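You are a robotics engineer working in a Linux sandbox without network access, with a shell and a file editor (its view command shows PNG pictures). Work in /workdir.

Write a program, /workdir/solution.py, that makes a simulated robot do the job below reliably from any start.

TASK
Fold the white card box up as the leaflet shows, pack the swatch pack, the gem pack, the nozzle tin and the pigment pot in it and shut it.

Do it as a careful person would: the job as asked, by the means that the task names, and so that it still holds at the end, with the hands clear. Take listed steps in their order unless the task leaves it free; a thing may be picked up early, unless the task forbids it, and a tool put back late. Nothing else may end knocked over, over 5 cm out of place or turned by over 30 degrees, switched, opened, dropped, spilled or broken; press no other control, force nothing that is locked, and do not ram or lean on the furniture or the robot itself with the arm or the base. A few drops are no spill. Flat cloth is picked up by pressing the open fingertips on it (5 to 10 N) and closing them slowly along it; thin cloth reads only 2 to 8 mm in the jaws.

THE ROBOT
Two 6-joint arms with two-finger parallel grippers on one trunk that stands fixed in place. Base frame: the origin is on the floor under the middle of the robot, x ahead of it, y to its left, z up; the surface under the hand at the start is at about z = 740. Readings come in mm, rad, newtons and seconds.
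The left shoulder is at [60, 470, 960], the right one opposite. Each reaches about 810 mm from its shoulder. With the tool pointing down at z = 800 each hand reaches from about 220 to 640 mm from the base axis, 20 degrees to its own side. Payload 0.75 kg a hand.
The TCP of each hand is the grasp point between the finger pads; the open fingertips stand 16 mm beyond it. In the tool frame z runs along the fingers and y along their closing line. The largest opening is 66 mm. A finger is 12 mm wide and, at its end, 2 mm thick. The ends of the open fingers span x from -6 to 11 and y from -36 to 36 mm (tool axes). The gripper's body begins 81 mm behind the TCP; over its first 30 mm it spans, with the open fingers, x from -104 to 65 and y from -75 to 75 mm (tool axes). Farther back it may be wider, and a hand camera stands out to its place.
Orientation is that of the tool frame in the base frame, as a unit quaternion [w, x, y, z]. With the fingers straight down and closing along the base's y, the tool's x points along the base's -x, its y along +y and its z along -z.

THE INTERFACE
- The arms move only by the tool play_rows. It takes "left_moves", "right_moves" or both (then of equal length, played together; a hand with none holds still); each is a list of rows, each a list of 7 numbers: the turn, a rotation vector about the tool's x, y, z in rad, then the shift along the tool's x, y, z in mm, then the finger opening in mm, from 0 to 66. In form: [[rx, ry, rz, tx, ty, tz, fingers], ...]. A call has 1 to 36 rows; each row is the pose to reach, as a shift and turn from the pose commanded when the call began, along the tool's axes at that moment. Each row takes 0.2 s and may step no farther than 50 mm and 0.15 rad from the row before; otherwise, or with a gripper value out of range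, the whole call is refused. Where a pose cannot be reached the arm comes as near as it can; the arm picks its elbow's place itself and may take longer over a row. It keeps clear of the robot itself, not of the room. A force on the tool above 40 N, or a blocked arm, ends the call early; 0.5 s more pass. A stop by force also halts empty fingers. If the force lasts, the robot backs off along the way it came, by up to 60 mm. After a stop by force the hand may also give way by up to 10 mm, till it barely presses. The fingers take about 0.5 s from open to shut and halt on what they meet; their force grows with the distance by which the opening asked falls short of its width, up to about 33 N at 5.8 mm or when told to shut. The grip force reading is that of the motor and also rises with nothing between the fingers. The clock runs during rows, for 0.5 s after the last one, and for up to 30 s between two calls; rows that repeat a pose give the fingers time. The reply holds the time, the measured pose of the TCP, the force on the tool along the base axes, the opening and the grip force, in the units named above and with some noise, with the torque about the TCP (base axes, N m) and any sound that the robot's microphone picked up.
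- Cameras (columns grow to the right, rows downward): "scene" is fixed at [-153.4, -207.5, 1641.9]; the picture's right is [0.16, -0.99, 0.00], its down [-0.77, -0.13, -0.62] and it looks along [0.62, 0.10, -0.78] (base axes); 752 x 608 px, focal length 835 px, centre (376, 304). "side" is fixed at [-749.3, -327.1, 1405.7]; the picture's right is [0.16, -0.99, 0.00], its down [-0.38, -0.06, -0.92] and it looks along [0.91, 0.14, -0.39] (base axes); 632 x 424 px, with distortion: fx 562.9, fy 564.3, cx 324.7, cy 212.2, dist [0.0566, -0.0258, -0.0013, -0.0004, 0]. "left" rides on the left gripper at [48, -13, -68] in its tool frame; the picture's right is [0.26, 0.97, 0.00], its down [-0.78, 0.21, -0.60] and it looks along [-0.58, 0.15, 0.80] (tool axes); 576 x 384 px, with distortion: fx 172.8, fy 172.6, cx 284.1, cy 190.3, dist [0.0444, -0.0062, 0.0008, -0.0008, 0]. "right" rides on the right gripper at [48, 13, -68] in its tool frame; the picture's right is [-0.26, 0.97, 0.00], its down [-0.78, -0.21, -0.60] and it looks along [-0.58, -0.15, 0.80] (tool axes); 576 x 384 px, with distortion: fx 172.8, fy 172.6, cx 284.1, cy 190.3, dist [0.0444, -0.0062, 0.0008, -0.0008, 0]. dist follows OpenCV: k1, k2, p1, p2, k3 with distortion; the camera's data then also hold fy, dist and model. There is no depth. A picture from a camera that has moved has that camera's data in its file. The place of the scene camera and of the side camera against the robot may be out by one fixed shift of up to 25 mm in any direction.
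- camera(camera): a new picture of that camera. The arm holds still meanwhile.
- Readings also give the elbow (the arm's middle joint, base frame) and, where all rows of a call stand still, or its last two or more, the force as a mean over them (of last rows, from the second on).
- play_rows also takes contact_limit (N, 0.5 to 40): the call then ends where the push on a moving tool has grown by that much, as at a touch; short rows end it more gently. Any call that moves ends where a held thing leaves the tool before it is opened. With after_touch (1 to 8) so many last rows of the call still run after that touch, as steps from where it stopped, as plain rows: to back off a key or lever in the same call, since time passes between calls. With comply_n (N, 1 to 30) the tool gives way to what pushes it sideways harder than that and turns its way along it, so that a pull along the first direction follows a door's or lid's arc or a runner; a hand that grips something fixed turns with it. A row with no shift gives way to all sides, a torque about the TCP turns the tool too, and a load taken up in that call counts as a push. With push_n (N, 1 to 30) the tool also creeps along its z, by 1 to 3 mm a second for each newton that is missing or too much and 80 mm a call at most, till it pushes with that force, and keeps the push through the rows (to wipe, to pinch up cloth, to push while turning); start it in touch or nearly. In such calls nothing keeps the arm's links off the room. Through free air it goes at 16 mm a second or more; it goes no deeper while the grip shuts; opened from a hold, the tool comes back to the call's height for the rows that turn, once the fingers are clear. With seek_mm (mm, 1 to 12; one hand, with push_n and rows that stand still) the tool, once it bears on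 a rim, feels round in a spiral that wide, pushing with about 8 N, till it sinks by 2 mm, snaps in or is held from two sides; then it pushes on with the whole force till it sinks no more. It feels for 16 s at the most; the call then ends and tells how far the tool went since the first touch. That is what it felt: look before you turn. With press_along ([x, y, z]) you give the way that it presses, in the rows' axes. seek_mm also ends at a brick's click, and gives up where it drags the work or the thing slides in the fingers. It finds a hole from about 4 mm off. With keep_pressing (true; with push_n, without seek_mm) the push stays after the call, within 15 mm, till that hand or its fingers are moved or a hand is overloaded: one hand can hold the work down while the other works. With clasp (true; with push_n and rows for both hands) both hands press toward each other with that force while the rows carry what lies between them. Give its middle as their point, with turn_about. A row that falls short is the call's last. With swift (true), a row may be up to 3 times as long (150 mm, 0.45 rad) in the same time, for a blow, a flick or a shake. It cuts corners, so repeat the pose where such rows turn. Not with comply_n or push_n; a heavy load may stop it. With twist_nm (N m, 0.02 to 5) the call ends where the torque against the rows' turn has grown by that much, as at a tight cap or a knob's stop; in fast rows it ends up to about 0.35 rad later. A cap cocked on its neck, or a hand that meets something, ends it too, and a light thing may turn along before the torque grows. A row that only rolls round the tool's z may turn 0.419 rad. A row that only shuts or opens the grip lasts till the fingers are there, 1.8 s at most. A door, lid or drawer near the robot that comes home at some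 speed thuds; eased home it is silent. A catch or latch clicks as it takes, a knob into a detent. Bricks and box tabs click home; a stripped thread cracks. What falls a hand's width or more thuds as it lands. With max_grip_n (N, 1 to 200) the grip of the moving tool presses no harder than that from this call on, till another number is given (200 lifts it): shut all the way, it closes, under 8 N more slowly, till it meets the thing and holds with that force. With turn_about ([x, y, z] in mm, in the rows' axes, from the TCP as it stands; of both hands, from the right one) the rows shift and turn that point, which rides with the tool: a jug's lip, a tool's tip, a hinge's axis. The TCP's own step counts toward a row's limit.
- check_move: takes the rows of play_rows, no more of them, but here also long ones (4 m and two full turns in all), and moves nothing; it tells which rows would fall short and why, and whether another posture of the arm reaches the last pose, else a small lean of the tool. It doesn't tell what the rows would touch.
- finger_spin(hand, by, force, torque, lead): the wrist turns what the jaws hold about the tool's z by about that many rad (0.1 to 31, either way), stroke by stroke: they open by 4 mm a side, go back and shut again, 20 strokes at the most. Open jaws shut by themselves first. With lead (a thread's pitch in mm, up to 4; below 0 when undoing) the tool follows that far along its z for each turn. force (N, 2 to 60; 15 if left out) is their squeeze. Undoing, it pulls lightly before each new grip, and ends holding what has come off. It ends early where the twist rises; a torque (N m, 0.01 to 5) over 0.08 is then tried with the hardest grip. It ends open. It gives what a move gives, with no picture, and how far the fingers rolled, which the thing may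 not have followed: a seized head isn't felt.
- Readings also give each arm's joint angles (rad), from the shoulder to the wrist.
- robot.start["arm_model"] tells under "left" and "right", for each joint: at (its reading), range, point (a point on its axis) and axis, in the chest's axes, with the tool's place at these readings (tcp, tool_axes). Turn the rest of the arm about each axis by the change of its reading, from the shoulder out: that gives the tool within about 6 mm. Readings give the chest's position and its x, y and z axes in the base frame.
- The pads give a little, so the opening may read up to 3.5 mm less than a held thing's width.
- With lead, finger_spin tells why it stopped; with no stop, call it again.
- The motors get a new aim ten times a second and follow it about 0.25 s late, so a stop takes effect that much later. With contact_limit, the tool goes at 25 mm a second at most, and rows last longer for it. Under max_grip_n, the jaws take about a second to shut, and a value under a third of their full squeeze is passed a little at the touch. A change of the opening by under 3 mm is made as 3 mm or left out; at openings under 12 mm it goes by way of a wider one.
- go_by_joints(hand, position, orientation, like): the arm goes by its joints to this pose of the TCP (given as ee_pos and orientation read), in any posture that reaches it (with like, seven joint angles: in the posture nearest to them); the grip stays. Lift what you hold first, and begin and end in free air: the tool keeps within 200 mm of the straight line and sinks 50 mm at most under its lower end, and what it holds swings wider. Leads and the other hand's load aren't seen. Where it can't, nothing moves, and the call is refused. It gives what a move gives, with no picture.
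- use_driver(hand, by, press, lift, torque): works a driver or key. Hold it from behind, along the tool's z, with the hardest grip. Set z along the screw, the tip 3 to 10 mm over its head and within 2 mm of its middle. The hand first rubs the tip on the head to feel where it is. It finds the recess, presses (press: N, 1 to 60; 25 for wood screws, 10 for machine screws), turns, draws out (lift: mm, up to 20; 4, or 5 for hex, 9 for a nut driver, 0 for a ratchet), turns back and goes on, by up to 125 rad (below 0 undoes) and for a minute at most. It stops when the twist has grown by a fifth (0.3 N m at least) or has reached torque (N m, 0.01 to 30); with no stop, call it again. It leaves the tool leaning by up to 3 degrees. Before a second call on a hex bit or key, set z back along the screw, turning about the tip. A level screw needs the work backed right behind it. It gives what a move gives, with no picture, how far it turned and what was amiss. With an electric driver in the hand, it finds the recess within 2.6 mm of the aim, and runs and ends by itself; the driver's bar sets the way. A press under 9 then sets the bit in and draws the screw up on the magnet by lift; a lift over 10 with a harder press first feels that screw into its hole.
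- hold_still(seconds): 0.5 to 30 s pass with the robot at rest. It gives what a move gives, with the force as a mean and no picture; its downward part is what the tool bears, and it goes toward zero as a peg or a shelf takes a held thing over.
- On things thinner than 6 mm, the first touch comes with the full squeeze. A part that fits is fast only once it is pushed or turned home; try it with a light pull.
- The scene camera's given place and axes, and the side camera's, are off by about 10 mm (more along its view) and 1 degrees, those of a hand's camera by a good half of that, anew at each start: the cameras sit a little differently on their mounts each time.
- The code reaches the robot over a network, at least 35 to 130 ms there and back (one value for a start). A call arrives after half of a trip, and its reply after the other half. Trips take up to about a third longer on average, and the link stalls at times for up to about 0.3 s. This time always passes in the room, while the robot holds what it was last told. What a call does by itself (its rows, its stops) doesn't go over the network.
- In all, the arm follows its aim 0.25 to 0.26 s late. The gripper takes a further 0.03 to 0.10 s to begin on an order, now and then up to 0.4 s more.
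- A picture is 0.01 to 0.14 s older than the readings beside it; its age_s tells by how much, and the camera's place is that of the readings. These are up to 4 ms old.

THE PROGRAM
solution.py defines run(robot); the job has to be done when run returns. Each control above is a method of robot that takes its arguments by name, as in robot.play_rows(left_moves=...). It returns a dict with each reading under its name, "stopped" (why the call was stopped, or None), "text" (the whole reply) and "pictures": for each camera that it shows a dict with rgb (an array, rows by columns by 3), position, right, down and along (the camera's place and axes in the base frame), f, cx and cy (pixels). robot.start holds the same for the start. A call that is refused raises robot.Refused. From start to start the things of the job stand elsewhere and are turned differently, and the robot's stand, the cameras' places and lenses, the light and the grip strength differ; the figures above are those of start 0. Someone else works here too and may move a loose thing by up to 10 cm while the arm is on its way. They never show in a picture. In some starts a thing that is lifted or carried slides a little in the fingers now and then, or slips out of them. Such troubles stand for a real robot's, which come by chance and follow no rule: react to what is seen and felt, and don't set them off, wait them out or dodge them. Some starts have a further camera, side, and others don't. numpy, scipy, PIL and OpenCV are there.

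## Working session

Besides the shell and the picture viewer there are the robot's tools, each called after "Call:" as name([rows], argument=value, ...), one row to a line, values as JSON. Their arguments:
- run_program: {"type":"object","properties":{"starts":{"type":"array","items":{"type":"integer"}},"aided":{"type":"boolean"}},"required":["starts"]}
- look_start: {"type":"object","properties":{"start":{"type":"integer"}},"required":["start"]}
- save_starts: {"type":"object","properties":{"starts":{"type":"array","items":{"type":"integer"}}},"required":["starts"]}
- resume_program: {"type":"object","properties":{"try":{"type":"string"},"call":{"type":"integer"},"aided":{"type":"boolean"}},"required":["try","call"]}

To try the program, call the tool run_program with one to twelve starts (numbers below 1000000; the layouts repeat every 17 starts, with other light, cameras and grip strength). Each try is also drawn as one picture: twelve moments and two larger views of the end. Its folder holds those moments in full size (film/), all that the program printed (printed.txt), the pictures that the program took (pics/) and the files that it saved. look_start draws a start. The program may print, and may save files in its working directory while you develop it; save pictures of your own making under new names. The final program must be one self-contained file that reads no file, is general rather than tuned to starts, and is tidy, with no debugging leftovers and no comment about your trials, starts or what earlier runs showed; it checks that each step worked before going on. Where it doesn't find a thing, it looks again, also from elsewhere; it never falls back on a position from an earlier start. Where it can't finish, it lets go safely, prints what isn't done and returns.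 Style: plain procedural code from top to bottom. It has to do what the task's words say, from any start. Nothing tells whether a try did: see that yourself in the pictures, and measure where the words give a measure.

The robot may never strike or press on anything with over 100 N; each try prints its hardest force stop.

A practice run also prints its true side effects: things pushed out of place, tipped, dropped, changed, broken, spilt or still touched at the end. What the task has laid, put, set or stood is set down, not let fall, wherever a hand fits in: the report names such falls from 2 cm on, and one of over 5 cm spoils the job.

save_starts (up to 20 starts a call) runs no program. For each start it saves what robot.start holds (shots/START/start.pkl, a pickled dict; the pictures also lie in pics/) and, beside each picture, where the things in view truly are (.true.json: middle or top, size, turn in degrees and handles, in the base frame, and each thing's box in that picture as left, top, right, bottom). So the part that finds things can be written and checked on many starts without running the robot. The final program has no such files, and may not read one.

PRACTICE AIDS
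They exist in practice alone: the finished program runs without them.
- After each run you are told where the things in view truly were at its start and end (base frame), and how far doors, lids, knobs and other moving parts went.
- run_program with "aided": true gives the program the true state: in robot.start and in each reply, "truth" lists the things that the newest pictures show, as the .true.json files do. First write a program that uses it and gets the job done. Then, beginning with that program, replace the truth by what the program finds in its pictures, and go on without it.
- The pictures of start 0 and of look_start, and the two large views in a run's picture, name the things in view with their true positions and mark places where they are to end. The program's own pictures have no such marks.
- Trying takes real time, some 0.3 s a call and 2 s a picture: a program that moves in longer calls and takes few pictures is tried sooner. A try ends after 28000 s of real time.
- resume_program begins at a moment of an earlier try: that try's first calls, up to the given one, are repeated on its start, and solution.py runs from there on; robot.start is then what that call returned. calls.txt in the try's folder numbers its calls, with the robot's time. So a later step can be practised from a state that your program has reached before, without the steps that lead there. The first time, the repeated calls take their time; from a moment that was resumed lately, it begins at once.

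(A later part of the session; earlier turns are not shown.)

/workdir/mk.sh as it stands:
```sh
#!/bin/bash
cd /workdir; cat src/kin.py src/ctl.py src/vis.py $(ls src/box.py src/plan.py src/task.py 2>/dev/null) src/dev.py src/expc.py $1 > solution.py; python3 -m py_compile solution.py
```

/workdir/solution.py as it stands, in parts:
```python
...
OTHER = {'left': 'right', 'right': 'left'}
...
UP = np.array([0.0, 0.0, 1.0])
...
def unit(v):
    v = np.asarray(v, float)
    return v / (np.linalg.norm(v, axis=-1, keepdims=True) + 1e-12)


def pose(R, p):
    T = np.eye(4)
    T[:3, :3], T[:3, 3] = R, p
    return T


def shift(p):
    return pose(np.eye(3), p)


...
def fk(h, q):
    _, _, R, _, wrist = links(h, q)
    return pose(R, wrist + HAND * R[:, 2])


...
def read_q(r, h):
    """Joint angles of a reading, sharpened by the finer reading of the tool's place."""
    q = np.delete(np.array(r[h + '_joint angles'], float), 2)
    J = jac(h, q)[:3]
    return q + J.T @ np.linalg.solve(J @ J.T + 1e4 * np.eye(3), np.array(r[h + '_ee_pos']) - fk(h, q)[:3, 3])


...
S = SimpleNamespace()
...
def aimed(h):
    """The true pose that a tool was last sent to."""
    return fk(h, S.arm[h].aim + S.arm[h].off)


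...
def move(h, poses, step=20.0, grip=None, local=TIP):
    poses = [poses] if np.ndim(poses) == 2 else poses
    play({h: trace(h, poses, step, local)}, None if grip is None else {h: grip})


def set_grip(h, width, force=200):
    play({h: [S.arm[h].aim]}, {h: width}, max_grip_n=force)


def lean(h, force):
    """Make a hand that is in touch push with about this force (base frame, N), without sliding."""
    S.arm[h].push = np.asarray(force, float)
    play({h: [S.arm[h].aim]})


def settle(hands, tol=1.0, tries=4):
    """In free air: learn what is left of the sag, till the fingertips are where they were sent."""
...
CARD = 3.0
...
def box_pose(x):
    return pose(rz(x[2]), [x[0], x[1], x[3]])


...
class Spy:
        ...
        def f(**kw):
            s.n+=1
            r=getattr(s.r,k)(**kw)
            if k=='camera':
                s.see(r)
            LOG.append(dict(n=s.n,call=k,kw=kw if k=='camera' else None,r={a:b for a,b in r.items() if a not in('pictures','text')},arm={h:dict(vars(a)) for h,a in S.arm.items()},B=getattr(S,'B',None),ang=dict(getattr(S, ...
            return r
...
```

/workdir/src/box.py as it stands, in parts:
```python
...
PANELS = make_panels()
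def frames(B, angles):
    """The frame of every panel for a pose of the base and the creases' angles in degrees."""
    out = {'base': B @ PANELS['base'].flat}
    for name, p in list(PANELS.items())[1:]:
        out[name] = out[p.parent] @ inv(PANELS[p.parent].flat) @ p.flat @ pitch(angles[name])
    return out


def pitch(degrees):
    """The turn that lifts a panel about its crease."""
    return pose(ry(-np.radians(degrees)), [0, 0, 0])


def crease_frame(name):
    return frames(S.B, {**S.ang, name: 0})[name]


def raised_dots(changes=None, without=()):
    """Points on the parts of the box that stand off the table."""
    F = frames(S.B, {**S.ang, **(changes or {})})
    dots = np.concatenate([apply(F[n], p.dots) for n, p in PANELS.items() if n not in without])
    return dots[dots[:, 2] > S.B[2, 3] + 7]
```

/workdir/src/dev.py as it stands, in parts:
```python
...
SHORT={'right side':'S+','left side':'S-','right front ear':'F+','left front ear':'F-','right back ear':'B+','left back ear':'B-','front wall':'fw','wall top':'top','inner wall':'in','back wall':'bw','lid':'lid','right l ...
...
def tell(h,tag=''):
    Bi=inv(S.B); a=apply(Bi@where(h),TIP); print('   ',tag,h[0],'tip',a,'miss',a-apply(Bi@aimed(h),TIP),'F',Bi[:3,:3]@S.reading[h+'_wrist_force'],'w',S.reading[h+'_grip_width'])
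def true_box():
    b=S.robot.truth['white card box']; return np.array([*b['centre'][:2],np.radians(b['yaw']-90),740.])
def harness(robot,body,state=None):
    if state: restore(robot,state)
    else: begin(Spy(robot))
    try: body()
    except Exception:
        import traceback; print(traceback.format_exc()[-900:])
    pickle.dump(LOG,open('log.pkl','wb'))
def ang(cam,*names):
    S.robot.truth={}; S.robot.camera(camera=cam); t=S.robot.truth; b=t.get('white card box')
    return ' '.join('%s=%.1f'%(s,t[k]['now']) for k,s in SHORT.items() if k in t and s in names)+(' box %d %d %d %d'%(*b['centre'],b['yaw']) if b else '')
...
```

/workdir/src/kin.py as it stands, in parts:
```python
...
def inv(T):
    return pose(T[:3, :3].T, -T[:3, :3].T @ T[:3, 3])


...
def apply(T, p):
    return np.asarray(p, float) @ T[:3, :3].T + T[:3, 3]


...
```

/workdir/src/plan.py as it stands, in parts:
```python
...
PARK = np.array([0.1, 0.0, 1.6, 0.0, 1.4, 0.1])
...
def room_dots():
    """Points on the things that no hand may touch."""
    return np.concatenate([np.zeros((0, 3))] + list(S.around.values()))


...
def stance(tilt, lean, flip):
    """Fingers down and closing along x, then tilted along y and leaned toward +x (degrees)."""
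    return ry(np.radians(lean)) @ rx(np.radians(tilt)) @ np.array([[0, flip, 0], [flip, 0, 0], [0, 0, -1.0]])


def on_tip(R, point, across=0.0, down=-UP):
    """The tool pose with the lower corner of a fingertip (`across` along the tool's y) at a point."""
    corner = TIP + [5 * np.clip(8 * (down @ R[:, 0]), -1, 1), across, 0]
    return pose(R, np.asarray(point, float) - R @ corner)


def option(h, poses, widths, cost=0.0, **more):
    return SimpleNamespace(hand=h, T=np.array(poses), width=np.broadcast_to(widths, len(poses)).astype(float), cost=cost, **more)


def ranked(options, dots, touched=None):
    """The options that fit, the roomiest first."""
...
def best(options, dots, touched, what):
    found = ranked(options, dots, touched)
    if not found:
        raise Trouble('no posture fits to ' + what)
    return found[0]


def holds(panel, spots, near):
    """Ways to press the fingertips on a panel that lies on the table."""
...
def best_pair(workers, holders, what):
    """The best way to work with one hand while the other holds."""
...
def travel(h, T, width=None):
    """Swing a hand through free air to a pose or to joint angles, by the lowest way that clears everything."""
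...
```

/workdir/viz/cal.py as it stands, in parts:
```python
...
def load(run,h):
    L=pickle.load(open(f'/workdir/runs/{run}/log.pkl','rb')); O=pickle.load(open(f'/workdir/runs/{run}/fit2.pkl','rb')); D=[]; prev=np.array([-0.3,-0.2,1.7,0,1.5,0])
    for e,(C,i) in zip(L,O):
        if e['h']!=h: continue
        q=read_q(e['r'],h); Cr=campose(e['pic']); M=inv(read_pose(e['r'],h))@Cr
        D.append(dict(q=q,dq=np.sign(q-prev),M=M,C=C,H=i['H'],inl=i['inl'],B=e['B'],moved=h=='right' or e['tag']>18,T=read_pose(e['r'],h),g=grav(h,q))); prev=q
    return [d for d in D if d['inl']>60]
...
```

```bash
cd /workdir && cat > src/task.py <<'E'

# ---------------------------------------------------------------- folding

TILTS = (-40, -30, -20, -10, 0, 10, 20, 30, 40)


def arrive(o, hover=8.0):
    """Come down from the first pose of an option to just over its second, and correct the sag there."""
    travel(o.hand, o.T[0], o.width[0])
    move(o.hand, shift([0, 0, hover]) @ o.T[1], 12)
    settle(o.hand)


def press(o, force):
    arrive(o)
    move(o.hand, shift([0, 0, -1]) @ o.T[1], 2.5)
    lean(o.hand, [0, 0, -force])


def lift_off(h, rise=70.0):
    if S.arm[h].push.any():
        lean(h, [0, 0, 0])
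    move(h, [shift([0, 0, 6]) @ aimed(h)], 3)
    move(h, [shift([0, 0, rise - 6]) @ aimed(h)], 16)


def park(h):
    if np.abs(S.arm[h].aim - PARK).max() > 0.01:
        travel(h, PARK)


def crease(name, angle, spots):
    """Start a fold of a flat panel: one finger pins the card by the crease, the other nips the edge, and the hand rolls."""
    F, length, options = crease_frame(name), PANELS[name].length, []
    wide, steps = min(length + 13, 66), np.linspace(0, angle, 4)
    for tilt in TILTS:
        for flip in (1, -1):
            for w in spots:
                start = on_tip(stance(tilt, 3, flip), [length + 5 - wide, w, CARD / 2], -flip * wide / 2)
                poses = [F @ shift([0, 0, 70]) @ start] + [F @ pitch(a) @ start for a in steps]
                options += [option(h, poses, wide, abs(tilt) / 100 + abs(w) / 300, tag=(tilt, flip, w)) for h in SIDE]
    o = best(options, np.concatenate([raised_dots(), room_dots()]), None, 'crease the ' + name)
    h = o.hand
    print('  crease', name, h, o.tag, o.margins)
    park(OTHER[h])
    press(o, 18)
    set_grip(h, 0, 11)
    move(h, [shift([0, 0, -1]) @ T for T in o.T[2:]], 3)
    print('   width', S.reading[h + '_grip_width'])
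    lean(h, [0, 0, -6])
    set_grip(h, 66)
    lift_off(h)
    S.ang[name] = 0.45 * angle


def work_held(name, options, angles, panel, spots, what):
    """Choose how one hand folds a panel through the angles while the other holds, and put the holding hand down."""
    dots = [np.concatenate([raised_dots(a, without=name), room_dots()]) for a in angles]
    swept = [raised_dots(a) for a in angles]
    workers = ranked(options, dots, swept)
    near = frames(S.B, S.ang)[name[0]][:3, 3]
    holders = ranked(holds(panel, spots, near), np.unique(np.concatenate(swept + [room_dots()]).round(), axis=0))
    worker, holder = best_pair(workers, holders, what)
    park(worker.hand)
    press(holder, 15)
    arrive(worker, 3)
    return worker


BASE_SPOTS = [(r, w) for r in (-35, -10, 15, 35) for w in (-44, -22, 0, 22, 44)]


def fold_up(name, top, panel, spots, places):
    """Push a creased panel over to the angle `top` with the pad of the outer finger and hold it there to set the fold."""
    F, length, now = crease_frame(name), PANELS[name].length, S.ang[name]
    steps = np.linspace(now, top, int((top - now) / 16) + 2)

    def tip(a):
        c, s = np.cos(np.radians(a)), np.sin(np.radians(a))
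        return np.array([length * c - 4, 0, max(length * s - 12, 2)]) if a < 72 else (length - 12) * np.array([c, 0, s])
    start = tip(now) + [12, 0, 0]
    path = [start + [0, 0, 70], start] + [tip(a) for a in steps]
    widths = np.interp(np.r_[now, now, steps], [20, 40, 70], [66, 60, 30])
    options = [option(h, [F @ on_tip(stance(tilt, slant, flip), p + [0, w, 0], flip * wide / 2) for p, wide in zip(path, widths)], widths,
                      abs(tilt) / 150 + abs(w) / 300, tag=(tilt, slant, flip, w))
               for h in SIDE for tilt in TILTS for slant in (3, 15) for flip in (1, -1) for w in places]
    o = work_held([name], options, [{name: a} for a in np.r_[now, now, steps]], panel, spots, 'fold the ' + name)
    move(o.hand, o.T[1:], 4, o.width[1:])
    S.robot.hold_still(seconds=6)
    peek('top', (o.hand,))
    back = [k for k in range(len(steps) + 1, 1, -1) if steps[k - 2] > 0.58 * top - 25]
    move(o.hand, o.T[back], 8, o.width[back])
    S.ang[name] = 0.58 * top
    lift_off(o.hand)
    return o.hand


def fold_ear(name):
    """Swing an ear in with one finger, then pinch it against the side wall to set the fold."""
    wall, now = PANELS[name].parent, S.ang[name]
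    F = crease_frame(name)
    out, inward = F[:3, 0], unit(F[:3, 2] * [1, 1, 0])
    G = pose(np.array([-inward, np.cross(UP, -inward), UP]).T, F[:3, 3] + 3 * UP)
    sense = np.sign(out @ G[:3, 1])
    steps = np.array([0, 0, 0, 30, 60, 90, 115, 135, 150])
    clear = np.array([18, 18, 12, 12, 11, 7, 4, 2, 1])
    a = np.radians(steps)
    ahead, inside = 38 * np.cos(a) + clear * np.sin(a), 38 * np.sin(a) - clear * np.cos(a)
    widths = np.maximum(inside + 12, 0)
    widths[:3] = 0
    rise = np.r_[70, np.zeros(len(steps) - 1)]
    options = [option(h, [G @ on_tip(stance(tilt, slant, flip), [-n, sense * r, z], -flip * wide / 2) for r, n, z, wide in zip(ahead, inside, rise, widths)],
                      widths, abs(tilt) / 150 + abs(slant) / 60, tag=(tilt, slant, flip))
               for h in SIDE for tilt in TILTS for slant in (-10, 0, 10) for flip in (1, -1)]
    o = work_held([name, wall], options, [{name: a} for a in steps], 'base', BASE_SPOTS, 'fold the ' + name)
    h = o.hand
    move(h, o.T[1:], 4, o.width[1:])
    peek('swung', (h,))
    shut = shift(-inward * (o.width[-1] / 2 - 12 - 4)) @ o.T[-1]
    move(h, [shut], 3, [14])
    S.robot.hold_still(seconds=2)
    peek('pinched', (h,))
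    move(h, [o.T[-1]], 5, [o.width[-1]])
    move(h, o.T[[-2, -3, -4]], 6, o.width[[-2, -3, -4]])
    S.ang[name] = 92
    lift_off(h)
    return h
E
cat >> src/dev.py <<'E'
def observe(tag=''):
    S.robot.truth={}
    for c in ('scene','left','right'): S.robot.camera(camera=c)
    t=S.robot.truth
    for k in PANELS:
        if k in t: S.ang[k]=t[k]['now']
    b=true_box(); S.B=box_pose(S.place0+b-S.true0)
    print('[%d] %s t=%.0f:'%(S.robot.n,tag,S.reading['clock']),b[:3]*[1,1,57.3],' '.join('%s=%d'%(s,t[k]['now']) for k,s in SHORT.items() if k in t))
def truth_start():
    S.ang={k:0.0 for k in PANELS}; S.true0=np.array([451,-26,np.radians(-268),740.]); S.place0=S.places[0].copy()
    S.around={k:np.array([[x,y,z] for x in (-25,0,25) for y in (-25,0,25) for z in (0,10)])+c for k,c in dict(a=[340,253,750],b=[545,210,750],c=[527,305,750],d=[620,288,750]).items()}
E
cat > src/exp7.py <<'E'
def body():
    truth_start()
    t0=time.time()
    crease('inner wall',42,(-15,0,15)); observe()
    for side in ('right side','left side'):
        crease(side,48,(-45,-20,0,20,45)); observe()
        h=fold_up(side,137,'base',BASE_SPOTS,(-50,-25,0,25,50)); lift_off(OTHER[h]); observe()
    mark('sides')
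    for ear in ('right front ear','left front ear','right back ear','left back ear'):
        h=fold_ear(ear); lift_off(OTHER[h]); observe()
    mark('ears')
    print(time.time()-t0)
def run(robot): harness(robot,body,'/workdir/runs/011_start8/state_cal.pkl')
E
./mk.sh src/exp7.py
cat > viz/fake.py <<'E'
# offline dry run of solution.py with an ideal robot (no physics): checks planning only
import sys,pickle,numpy as np,time
src=open('/workdir/solution.py').read(); exec(src)
class Fake:
    Refused=Exception
    def __init__(s): s.start={}; s.t=0
    def rep(s,**k):
        r={'stopped':None,'clock':s.t}
        for h,a in S.arm.items():
            r[h+'_joint angles']=np.insert(a.aim,2,0); r[h+'_ee_pos']=fk(h,a.aim)[:3,3]; r[h+'_grip_width']=a.grip; r[h+'_wrist_force']=np.zeros(3); r[h+'_finger_force']=0
        return r
    def play_rows(s,**k): s.t+=.6+.2*max(len(v) for n,v in k.items() if 'moves' in n); return s.rep()
    def __getattr__(s,k): return s.rep
def observe(tag=''): print('t',S.reading['clock'])
def peek(*a): pass
def mark(n): pass
import os; os.chdir('/tmp'); run(Fake())
E
python3 viz/fake.py
```

```text
  crease inner wall left (-20, -1, 15) [27.7 21.3 61.7 40.9]
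   width 0.0
t 19.200000000000003
  crease right side right (-10, -1, 45) [18.7 17.3 68.9 99. ]
   width 0.0
t 43.199999999999996
  pair fold the right side left (10, 15, -1, -25) [63.7 60.5 45.3 39.5] hold [-31.3 -19.7   5.3] [ 0.4  0.2 -0.9] 60.0 [27.8 28.1 99.  35.1] gap 20
t 70.19999999999997
Traceback (most recent call last):
  File "<string>", line 874, in harness
  File "<string>", line 920, in body
  File "<string>", line 753, in crease
  File "<string>", line 651, in best
Trouble: no posture fits to crease the left side
```

```bash
cd /workdir && cat > viz/feas.py <<'E'
import sys,pickle,numpy as np,time,io,contextlib
exec(open('/workdir/solution.py').read())
n,d=pickle.load(open('/workdir/runs/011_start8/state_cal.pkl','rb')); vars(S).update(d)
for a in S.arm.values(): a.off=np.zeros(6)
S.around={}
class Done(Exception): pass
_bp=best_pair
def best_pair(w,h,what):
    p=_bp(w,h,what); raise Done(p[0].hand[0]+'%3d'%min(p[0].margins.min(),p[1].margins.min()))
_b=best
def best(*a):
    o=_b(*a); raise Done(o.hand[0]+'%3d'%o.margins.min())
def t(f,*a,**ang):
    S.ang={k:0.0 for k in PANELS}
    for k in PANELS:
        for p,v in ang.items():
            if p in k.replace(' ','_'): S.ang[k]=v
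    try:
        with contextlib.redirect_stdout(io.StringIO()): f(*a)
    except Done as e: return str(e)
    except Trouble: return '  --'
SP=(-45,-20,0,20,45)
for x,y,hd in eval(sys.argv[1]):
    S.B=box_pose([x,y,np.radians(hd),740])
    r=[t(crease,'inner wall',40,(-15,0,15)),t(crease,'right side',42,SP),t(crease,'left side',42,SP,right_side=80),'|',
       t(fold_up,'right side',137,'base',BASE_SPOTS,SP,right_side=19),t(fold_up,'left side',137,'base',BASE_SPOTS,SP,right_side=80,left_side=19),'|',
       t(fold_ear,'right front ear',side=80),t(fold_ear,'left front ear',side=80,right_front=90),t(fold_ear,'right back ear',side=80,front_ear=90),t(fold_ear,'left back ear',side=80,front_ear=90,right_back=90)]
    print(x,y,hd,' '.join(r),flush=True)
E
time (python3 viz/feas.py "[(x,y,90) for x in (340,370,400,430) for y in (-40,20)]" > /tmp/a & python3 viz/feas.py "[(x,y,h) for h in (45,65) for x in (390,430) for y in (-60,0)]" > /tmp/b; wait); cat /tmp/a /tmp/b
```

```text
340 -40 90 l 32   -- r 31 |   -- r 16 | l  2 l 25 r  3 r 13
340 20 90 l 34   -- l 24 |   -- l 17 | l  2 l 26 r  3 r 15
370 -40 90 l 26   -- r 27 |   -- r 17 | l 11 l 25 r 11 r 14
370 20 90 l 34   -- l 19 |   -- l 17 | l 12 l 25 r 11 r 18
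400 -40 90 l 23 r 20 r  9 | l 19 r 15 | l 24 l 24 r 11 r 17
400 20 90 l 34 l 20 l  5 | r 19 l 17 | l 26 l 24 r 20 r 20
430 -40 90 l 24 r 27   -- | l 28 r 17 | l 25 l 26 r 10 r 19
430 20 90 l 33 l 25   -- | l 28 l 17 | l 25 l 24 r 20 r 18
390 -60 45 l 25 r 31 r 31 | l 37 r 12 | l 24 r  8   -- r 13
390 0 45 l 33 r 27 r 28 | l 37 r 23 | l 24   -- l  1 r 20
430 -60 45 l 25 r 31 r 29 | l 37 r 10 | l 24 r  1 l 12 r 10
430 0 45 l 31 r 27 r 30 | l 28 r 18 | l 24   -- l  7 r 19
390 -60 65 l 27 r 18 r 31 | l 28 r 24 | l 24 r  1   -- r 20
390 0 65 l 29 l 26 r 27 | l 28 r 24 | l 22 l 16 r  3 r 20
430 -60 65 l 24 r 27 r 29 | l 41 r 24 | l 24   -- r  5 r 12
430 0 65 l 31 r 27 r 22 | l 28 r 25 | l 24   -- r  9 r 20
real	0m19.877s
user	0m36.724s
sys	0m1.338s
```

```bash
cd /workdir && cat >> src/task.py <<'E'


def drag(goal, panel='base'):
    """Slide the box to a pose (x, y, heading) with the fingertips pressed on it."""
    now = np.array([S.B[0, 3], S.B[1, 3], np.arctan2(S.B[1, 0], S.B[0, 0])])
    steps = [box_pose(np.r_[now + (goal - now) * f, S.B[2, 3]]) @ inv(S.B) for f in np.linspace(0, 1, 5)]
    options = [o for o in holds(panel, [(0, 0), (30, 0), (-30, 0), (0, 40), (0, -40)], S.B[:3, 3]) if o.width[0] > 50]
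    for o in options:
        o.T, o.width = np.array([o.T[0]] + [D @ o.T[1] for D in steps]), np.full(6, 66.0)
    own = raised_dots()
    o = best(options, [np.concatenate([apply(D, own), room_dots()]) for D in steps[:1] + steps], None, 'slide the box')
    park(OTHER[o.hand])
    press(o, 5)
    tell(o.hand)
    move(o.hand, [shift([0, 0, -1]) @ T for T in o.T[2:]], 6)
    tell(o.hand)
    S.B = steps[-1] @ S.B
    lift_off(o.hand)
E
cat > src/exp7.py <<'E'
def body():
    truth_start()
    drag(np.array([402,10,np.radians(85)])); observe()
    mark('placed')
    crease('inner wall',40,(-15,0,15)); observe()
    for side in ('right side','left side'):
        crease(side,44,(-45,-20,0,20,45)); observe()
        h=fold_up(side,137,'base',BASE_SPOTS,(-50,-25,0,25,50)); lift_off(OTHER[h]); observe()
    mark('sides')
    for ear in ('right front ear','left front ear','right back ear','left back ear'):
        h=fold_ear(ear); lift_off(OTHER[h]); observe()
    mark('ears')
def run(robot): harness(robot,body,'/workdir/runs/011_start8/state_cal.pkl')
E
./mk.sh src/exp7.py; python3 viz/fake.py | tail -4
```

```text
  pair fold the right back ear right (-20, 0, 1) [27.9 70.9 16.8 35.3] hold [ 30.9 -19.3   3.7] [-0.1  0.1 -1. ] 60.0 [34.6 68.3 99.  20. ] gap 22
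t 259.60000000000014
  pair fold the left back ear right (20, 0, -1) [39.5 70.9 99.  35.3] hold [30.3 20.6  3.7] [-0.1 -0.  -1. ] 60.0 [51.9 68.3 99.  21. ] gap 20
t 290.60000000000014
```

Call:
resume_program(try="011_start8", call=28, aided=true)

```text
start 8: the program ran to its end; ended at 187 s after 76 calls; force stops 0; side effects: none; picture: runs/022_start8/film.png
truly, at the start (base frame, mm): white card box middle [451.0, -26.0, 741.0], turned -178.0 degrees; swatch pack middle [340.0, 253.0, 750.0], turned -175.0 degrees; white card box inside top [451.0, -28.0, 743.0], turned -178.0 degrees; gem pack middle [545.0, 210.0, 750.0], turned -103.0 degrees; nozzle tin middle [527.0, 305.0, 750.0], turned 120.0 degrees; pigment pot middle [620.0, 288.0, 751.0], turned -149.0 degrees; white card box right side middle [338.0, -31.0, 741.0], turned to -0.0 degrees (shut 90.0, open 0.0); white card box right back ear middle [343.0, -133.0, 741.0], turned to 0.0 degrees (shut 90.0, open 0.0); white card box right front ear middle [334.0, 72.0, 741.0], turned to -0.0 degrees (shut 90.0, open 0.0); white card box back wall middle [456.0, -129.0, 741.0], turned to -0.0 degrees (shut 90.0, open 0.0); white card box front wall middle [447.0, 77.0, 741.0], turned to -0.0 degrees (shut 90.0, open 0.0); white card box wall top middle [446.0, 107.0, 741.0], turned to -0.0 degrees (shut 90.0, open 0.0); white card box inner wall middle [445.0, 137.0, 741.0], turned to -0.0 degrees (shut 90.0, open 0.0); white card box right lid wing middle [358.0, -234.0, 741.0], turned to 0.0 degrees (shut 90.0, open 0.0); white card box left side middle [564.0, -21.0, 741.0], turned to -0.0 degrees (shut 90.0, open 0.0); white card box lid middle [460.0, -227.0, 741.0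], turned to 0.0 degrees (shut 90.0, open 0.0)
truly, at the end (base frame, mm): white card box middle [428.0, 2.0, 742.0], turned -177.0 degrees; swatch pack middle [340.0, 253.0, 750.0], turned -175.0 degrees; white card box inside top [428.0, 1.0, 743.0], turned -177.0 degrees; gem pack middle [545.0, 210.0, 750.0], turned -103.0 degrees; nozzle tin middle [527.0, 305.0, 750.0], turned 120.0 degrees; pigment pot middle [620.0, 288.0, 751.0], turned -149.0 degrees; white card box right side middle [336.0, -2.0, 768.0], turned to 78.4 degrees (shut 90.0, open 0.0); white card box front wall middle [423.0, 105.0, 742.0], turned to 0.0 degrees (shut 90.0, open 0.0); white card box right back ear middle [340.0, -104.0, 767.0], turned to -0.8 degrees (shut 90.0, open 0.0); white card box left side middle [541.0, 8.0, 742.0], turned to 0.0 degrees (shut 90.0, open 0.0); white card box left front ear middle [536.0, 110.0, 742.0], turned to 0.1 degrees (shut 90.0, open 0.0); white card box wall top middle [421.0, 135.0, 742.0], turned to -0.0 degrees (shut 90.0, open 0.0); white card box inner wall middle [420.0, 164.0, 748.0], turned to 14.3 degrees (shut 90.0, open 0.0); white card box right front ear middle [331.0, 100.0, 767.0], turned to -0.8 degrees (shut 90.0, open 0.0); white card box back wall middle [432.0, -101.0, 742.0], turned to -0.0 degrees (shut 90.0, open 0.0); white card box left back ear middle [545.0, -95.0, 742.0], turned to 0.1 degrees (shut 90.0, open 0.0)
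truly, parts that move: white card box right side turns from 90 (shut) to 0 (open) degrees: -0 at the start, -0 to 134.6 on the way, 78.4 at the end; white card box right back ear turns from 90 (shut) to 0 (open) degrees: 0 at the start, -0.8 to 0.1 on the way, -0.8 at the end; white card box right front ear turns from 90 (shut) to 0 (open) degrees: -0 at the start, -0.8 to 0.1 on the way, -0.8 at the end; white card box back wall turns from 90 (shut) to 0 (open) degrees: -0 at the start, -0 to 0.1 on the way, -0 at the end; white card box front wall turns from 90 (shut) to 0 (open) degrees: -0 at the start, -0.1 to 0.2 on the way, 0 at the end; white card box wall top turns from 90 (shut) to 0 (open) degrees: -0 at the start, -0.2 to 4.6 on the way, -0 at the end; white card box inner wall turns from 90 (shut) to 0 (open) degrees: -0 at the start, -0 to 36.5 on the way, 14.3 at the end; white card box right lid wing turns from 90 (shut) to 0 (open) degrees: 0 at the start, 0 to 0 on the way, 0 at the end
     r tip [-1.1 -5.6  3.8] miss [-3.  -1.   1.1] F [-7.   7.3 12.9] w 66.0
     r tip [36.3 30.9  3.7] miss [-5.2 -8.7  1. ] F [-7.5  1.5  8.2] w 65.8
[43]  t=77: [ 420.    8. -268.] S+=0 S-=0 F+=0 F-=0 B+=0 B-=0 fw=0 top=0 in=0 bw=0
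== mark placed call 43 t 76.9
  crease inner wall left (0, -1, 0) [31.4 34.6 83.3 45.8]
   width 49.8
[62]  t=111: [ 420.    3. -268.] S+=0 S-=0 F+=0 F-=0 B+=0 B-=0 fw=0 top=0 in=14 bw=0
  crease right side right (-10, -1, 45) [33.2 23.9 37.9 99. ]
   width 50.0
[77]  t=141: [ 424.    4. -268.] S+=19 S-=0 F+=0 B+=0 B-=0 fw=0 top=0 bw=0 lid=0 W+=0
  pair fold the right side right (0, 3, 1, 50) [72.  70.2 41.5 29.1] hold [ 30.4 -42.8   4.5] [-0.3  0.1 -1. ] 60.0 [36.7 57.5 99.  32.1] gap 13
[95] top: ([427.0, 3.0, 741.0], -177.0, 0) S+=134 S-=0 F+=0 F-=0 B+=0 B-=0 fw=0 top=0 in=14 bw=0
[104]  t=187: [ 428.    2. -267.] S+=78 S-=0 F+=0 F-=0 B+=0 B-=0 fw=0 top=0 in=14 bw=0
Traceback (most recent call last):
  File "solution.py", line 892, in harness
    try: body()
         ~~~~^^
  File "solution.py", line 939, in body
    crease(side,44,(-45,-20,0,20,45)); observe()
    ~~~~~~^^^^^^^^^^^^^^^^^^^^^^^^^^^
  File "solution.py", line 753, in crease
    o = best(options, np.concatenate([raised_dots(), room_dots()]), None, 'crease the ' + name)
  File "solution.py", line 651, in best
    raise Trouble('no posture fits to ' + what)
<run_path>.Trouble: no posture fits to crease the left side
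```

```bash
cd /workdir && wc -l src/*.py && cat mk.sh
```

```text
   59 src/box.py
  145 src/ctl.py
   57 src/dev.py
   38 src/exp1.py
   44 src/exp2.py
   30 src/exp3.py
   19 src/exp4.py
   17 src/exp5.py
   20 src/exp6.py
   13 src/exp7.py
   19 src/expc.py
  143 src/kin.py
  178 src/plan.py
  145 src/task.py
  186 src/vis.py
 1113 total
#!/bin/bash
cd /workdir; cat src/kin.py src/ctl.py src/vis.py $(ls src/box.py src/plan.py src/task.py 2>/dev/null) src/dev.py src/expc.py $1 > solution.py; python3 -m py_compile solution.py
```

```bash
cd /workdir && cat src/kin.py src/ctl.py
```

```text
import cv2
import numpy as np
from types import SimpleNamespace
from scipy.ndimage import map_coordinates
from scipy.spatial.transform import Rotation as Rot

# ---------------------------------------------------------------- geometry and arm model

SIDE = {'left': -1.0, 'right': 1.0}
OTHER = {'left': 'right', 'right': 'left'}
Q_LO = np.array([-3.054, -1.815, 0.035, -3.054, -1.832, -3.054])
Q_HI = np.array([3.054, 1.221, 3.106, 3.054, 2.199, 3.054])
UPPER, BEND, FORE, HAND = 305.75, 0.1974, 299.85, 199.7
TIP = np.array([3.6, 0.0, 16.0])
UP = np.array([0.0, 0.0, 1.0])


def rx(a):
    c, s = np.cos(a), np.sin(a)
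    return np.array([[1, 0, 0], [0, c, -s], [0, s, c]])


def ry(a):
    c, s = np.cos(a), np.sin(a)
    return np.array([[c, 0, s], [0, 1, 0], [-s, 0, c]])


def rz(a):
    c, s = np.cos(a), np.sin(a)
    return np.array([[c, -s, 0], [s, c, 0], [0, 0, 1]])


def unit(v):
    v = np.asarray(v, float)
    return v / (np.linalg.norm(v, axis=-1, keepdims=True) + 1e-12)


def pose(R, p):
    T = np.eye(4)
    T[:3, :3], T[:3, 3] = R, p
    return T


def shift(p):
    return pose(np.eye(3), p)


def inv(T):
    return pose(T[:3, :3].T, -T[:3, :3].T @ T[:3, 3])


def turn(v):
    return cv2.Rodrigues(np.array(v, float))[0]


def turn_of(R):
    return Rot.from_matrix(R).as_rotvec()


def dpose(x):
    return pose(turn(x[:3]), x[3:])


def dlog(T):
    return np.r_[turn_of(T[:3, :3]), T[:3, 3]]


def apply(T, p):
    return np.asarray(p, float) @ T[:3, :3].T + T[:3, 3]


def shoulder(h):
    return np.array([60.0, -470.0 * SIDE[h], 960.0])


def links(h, q):
    """Frames of the turret, the forearm and the tool, and the places of elbow and wrist."""
    s = SIDE[h]
    A = rz(s * q[0])
    F = A @ ry(q[1] + q[2])
    R = F @ rz(s * q[3]) @ ry(q[4]) @ rz(s * q[5])
    elbow = shoulder(h) + UPPER * (A @ ry(q[1] + BEND))[:, 2]
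    return A, F, R, elbow, elbow + FORE * F[:, 2]


def fk(h, q):
    _, _, R, _, wrist = links(h, q)
    return pose(R, wrist + HAND * R[:, 2])


def ik(h, T, near=None):
    """Joint angles for a tool pose (wrist bent downward unless near says otherwise), or None."""
    s = SIDE[h]
    w = T[:3, 3] - HAND * T[:3, 2] - shoulder(h)
    c = (w @ w - UPPER ** 2 - FORE ** 2) / (2 * UPPER * FORE)
    if abs(c) > 1:
        return None
    e = np.arccos(c)
    a = np.arctan2(np.hypot(w[0], w[1]), w[2]) - np.arctan2(FORE * np.sin(e), UPPER + FORE * c)
    q = np.array([s * np.arctan2(w[1], w[0]), a - BEND, e + BEND])
    M = (rz(s * q[0]) @ ry(q[1] + q[2])).T @ T[:3, :3]
    both = [np.r_[q, s * np.arctan2(k * M[1, 2], k * M[0, 2]), k * np.arccos(np.clip(M[2, 2], -1, 1)),
                  s * np.arctan2(k * M[2, 1], -k * M[2, 0])] for k in (1, -1)]
    return both[0] if near is None else min(both, key=lambda t: np.abs(t - near).sum())


def jac(h, q):
    """Shift (rows 0-2) and turn (rows 3-5) of the tool for each joint."""
    s = SIDE[h]
    A, F, R, elbow, wrist = links(h, q)
    axes = np.array([s * UP, A[:, 1], A[:, 1], s * F[:, 2], (F @ rz(s * q[3]))[:, 1], s * R[:, 2]])
    at = np.array([shoulder(h), shoulder(h), elbow, wrist, wrist, wrist])
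    return np.r_[np.cross(axes, wrist + HAND * R[:, 2] - at).T, axes.T]


def gravity(h, q):
    """Torque of the arm's own weight about each joint, in N m."""
    _, F, R, elbow, wrist = links(h, q)
    axes = jac(h, q)[3:].T
    loads = [(0.8, 0.3 * shoulder(h) + 0.7 * elbow), (0.75, 0.4 * elbow + 0.6 * wrist), (0.8, wrist + R @ [-8, 0, 85])]
    joints = zip(axes, [shoulder(h), shoulder(h), elbow, wrist, wrist, wrist], [0, 0, 1, 2, 2, 2])
    return np.array([sum(9.81e-3 * m * ((c - o)[0] * a[1] - (c - o)[1] * a[0]) for m, c in loads[k:]) for a, o, k in joints])


def read_pose(r, h):
    w, x, y, z = r[h + '_orientation']
    return pose(Rot.from_quat([x, y, z, w]).as_matrix(), r[h + '_ee_pos'])


def read_q(r, h):
    """Joint angles of a reading, sharpened by the finer reading of the tool's place."""
    q = np.delete(np.array(r[h + '_joint angles'], float), 2)
    J = jac(h, q)[:3]
    return q + J.T @ np.linalg.solve(J @ J.T + 1e4 * np.eye(3), np.array(r[h + '_ee_pos']) - fk(h, q)[:3, 3])


def hand_pose(point, along, xhint, local=TIP):
    """The tool pose that points along a direction and has its own point `local` at `point`."""
    z = unit(along)
    x = unit(np.asarray(xhint, float) - z * (z @ xhint))
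    R = np.array([x, np.cross(z, x), z]).T
    return pose(R, np.asarray(point, float) - R @ local)


# ---------------------------------------------------------------- moving the arms

SAG = np.array([0, 3.5, 1.4, 17.0, 25.0, 0]) * 1e-3
BAND = np.array([3.5, 2.0, 4.0, 3.0, 3.5, 3.5]) * 1e-3
BAND_LOAD = np.array([0, 2.4, 1.3, 0, 0, 0]) * 1e-3
GIVE = np.array([4.0, 4.5, 2.5, 15.0, 10.0, 0]) * 1e-6
S = SimpleNamespace()


class Trouble(Exception):
    """A step that did not work."""


def begin(robot):
    S.robot, S.reading = robot, robot.start
    S.arm = {h: SimpleNamespace(q=read_q(robot.start, h), cmd=read_pose(robot.start, h), aim=read_q(robot.start, h),
                                way=np.zeros(6), bias=np.zeros(6), off=np.zeros(6), push=np.zeros(3), grip=66.0, mount=MOUNT[h]) for h in SIDE}


def note(r):
    S.reading = r
    for h, a in S.arm.items():
        a.q = read_q(r, h)
    return r


def where(h):
    """The true pose of a tool."""
    return fk(h, S.arm[h].q + S.arm[h].off)


def aimed(h):
    """The true pose that a tool was last sent to."""
    return fk(h, S.arm[h].aim + S.arm[h].off)


def joints_for(h, T, near=None):
    a = S.arm[h]
    q = ik(h, T, (a.aim if near is None else near) + a.off)
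    if q is None or (q - a.off < Q_LO).any() or (q - a.off > Q_HI).any():
        raise Trouble('the %s hand cannot reach %s' % (h, np.round(T[:3, 3])))
    return q - a.off


def order(h, q, way):
    """The joint command that brings the soft, sticky arm to q when it comes from the given way."""
    g = gravity(h, q)
    return q - SAG * g + (BAND + BAND_LOAD * np.abs(g)) * way - S.arm[h].bias + GIVE * (jac(h, q)[:3].T @ S.arm[h].push)


def anchor(h, q):
    """Go to q by joints, which makes the commanded pose known exactly."""
    a = S.arm[h]
    T = fk(h, order(h, q, np.zeros(6)))
    x, y, z, w = Rot.from_matrix(T[:3, :3]).as_quat()
    note(S.robot.go_by_joints(hand=h, position=T[:3, 3].tolist(), orientation=[w, x, y, z], like=np.insert(q, 2, 0).tolist()))
    a.cmd, a.aim, a.way = T, q, np.zeros(6)


def play(paths, grips=None, **options):
    """Play joint paths {hand: [q, ...]} together, with openings {hand: mm or [mm, ...]}."""
    plans = {}
    for h, path in paths.items():
        a = S.arm[h]
        grip = (grips or {}).get(h, a.grip)
        grip = list(grip) if np.ndim(grip) else [grip] * len(path)
        qs, plan = [a.aim] + list(path), []
        for i in range(1, len(qs)):
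            ahead = qs[min(i + 1, len(qs) - 1)]
            a.way = np.clip(a.way + (qs[i] + ahead - 2 * qs[i - 1]) / 0.002, -1, 1)
            plan.append((fk(h, np.clip(order(h, qs[i], a.way), Q_LO, Q_HI)), float(grip[i - 1])))
        plans[h], a.aim, a.grip = plan, qs[-1], grip[-1]
    count = max(len(p) for p in plans.values())
    steps, last = [], {h: S.arm[h].cmd for h in plans}
    for i in range(count):
        now = {h: p[min(i, len(p) - 1)] for h, p in plans.items()}
        gaps = {h: dlog(inv(last[h]) @ now[h][0]) for h in plans}
        n = int(max(max(np.linalg.norm(d[:3]) / 0.14, np.linalg.norm(d[3:]) / 47) for d in gaps.values())) + 1
        steps += [{h: (last[h] @ dpose(gaps[h] * (k + 1) / n), now[h][1]) for h in plans} for k in range(n)]
        last = {h: now[h][0] for h in plans}
    for i in range(0, len(steps), 36):
        part = steps[i:i + 36]
        rows = {h + '_moves': [dlog(inv(S.arm[h].cmd) @ s[h][0]).tolist() + [s[h][1]] for s in part] for h in plans}
        r = note(S.robot.play_rows(**rows, **options))
        for h in plans:
            S.arm[h].cmd = part[-1][h][0]
        short = [k for k in r if 'out of reach' in k]
        if r['stopped'] or short:
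            raise Trouble(r['stopped'] or short[0])


def move(h, poses, step=20.0, widths=None):
    """Take the fingertips straight from pose to pose, `step` mm a row, with an opening for each pose."""
    poses = [poses] if np.ndim(poses) == 2 else poses
    path, grips, q, A, before = [], [], S.arm[h].aim, aimed(h), S.arm[h].grip
    for T, width in zip(poses, np.broadcast_to(before if widths is None else widths, len(poses))):
        a, b, w = apply(A, TIP), apply(T, TIP), turn_of(A[:3, :3].T @ T[:3, :3])
        n = int(max(np.linalg.norm(b - a) / step, np.linalg.norm(w) / min(0.12, step / 60))) + 1
        for f in np.arange(1, n + 1) / n:
            R = A[:3, :3] @ turn(w * f)
            q = joints_for(h, pose(R, a + (b - a) * f - R @ TIP), q)
            path.append(q)
            grips.append(before + (width - before) * f)
        A, before = T, width
    play({h: path}, {h: grips})


def set_grip(h, width, force=200):
    play({h: [S.arm[h].aim]}, {h: width}, max_grip_n=force)


def lean(h, force):
    """Make a hand that is in touch push with about this force (base frame, N), without sliding."""
    S.arm[h].push = np.asarray(force, float)
    play({h: [S.arm[h].aim]})


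def settle(hands, tol=1.0, tries=4):
    """In free air: learn what is left of the sag, till the fingertips are where they were sent."""
    hands = [hands] if isinstance(hands, str) else hands
    for _ in range(tries):
        off = [h for h in hands if np.linalg.norm(apply(where(h), TIP) - apply(aimed(h), TIP)) > tol]
        if not off:
            return
        for h in off:
            a = S.arm[h]
            miss, g = a.q - a.aim, gravity(h, a.aim)
            band = BAND + BAND_LOAD * np.abs(g)
            wrong = np.abs(miss) > 0.0007
            a.bias = a.bias + np.where(wrong & (np.abs(a.way) == 1), miss, 0)
            a.way = np.where(wrong, -np.sign(miss), a.way)
        play({h: [S.arm[h].aim] for h in off})


def swing(goals, grips=None):
    """Move by joints to {hand: q}, or through {hand: [q, ...]}."""
    paths = {}
    for h, stops in goals.items():
        stops, paths[h] = [S.arm[h].aim] + list(np.atleast_2d(stops)), []
        for p, q in zip(stops, stops[1:]):
            v = jac(h, (p + q) / 2) @ (q - p)
            n = int(max(np.linalg.norm(v[:3]) / 36, np.linalg.norm(v[3:]) / 0.125, np.abs(q - p).max() / 0.15)) + 1
            paths[h] += [p + (q - p) * (i + 1) / n for i in range(n)]
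    play(paths, grips)
```

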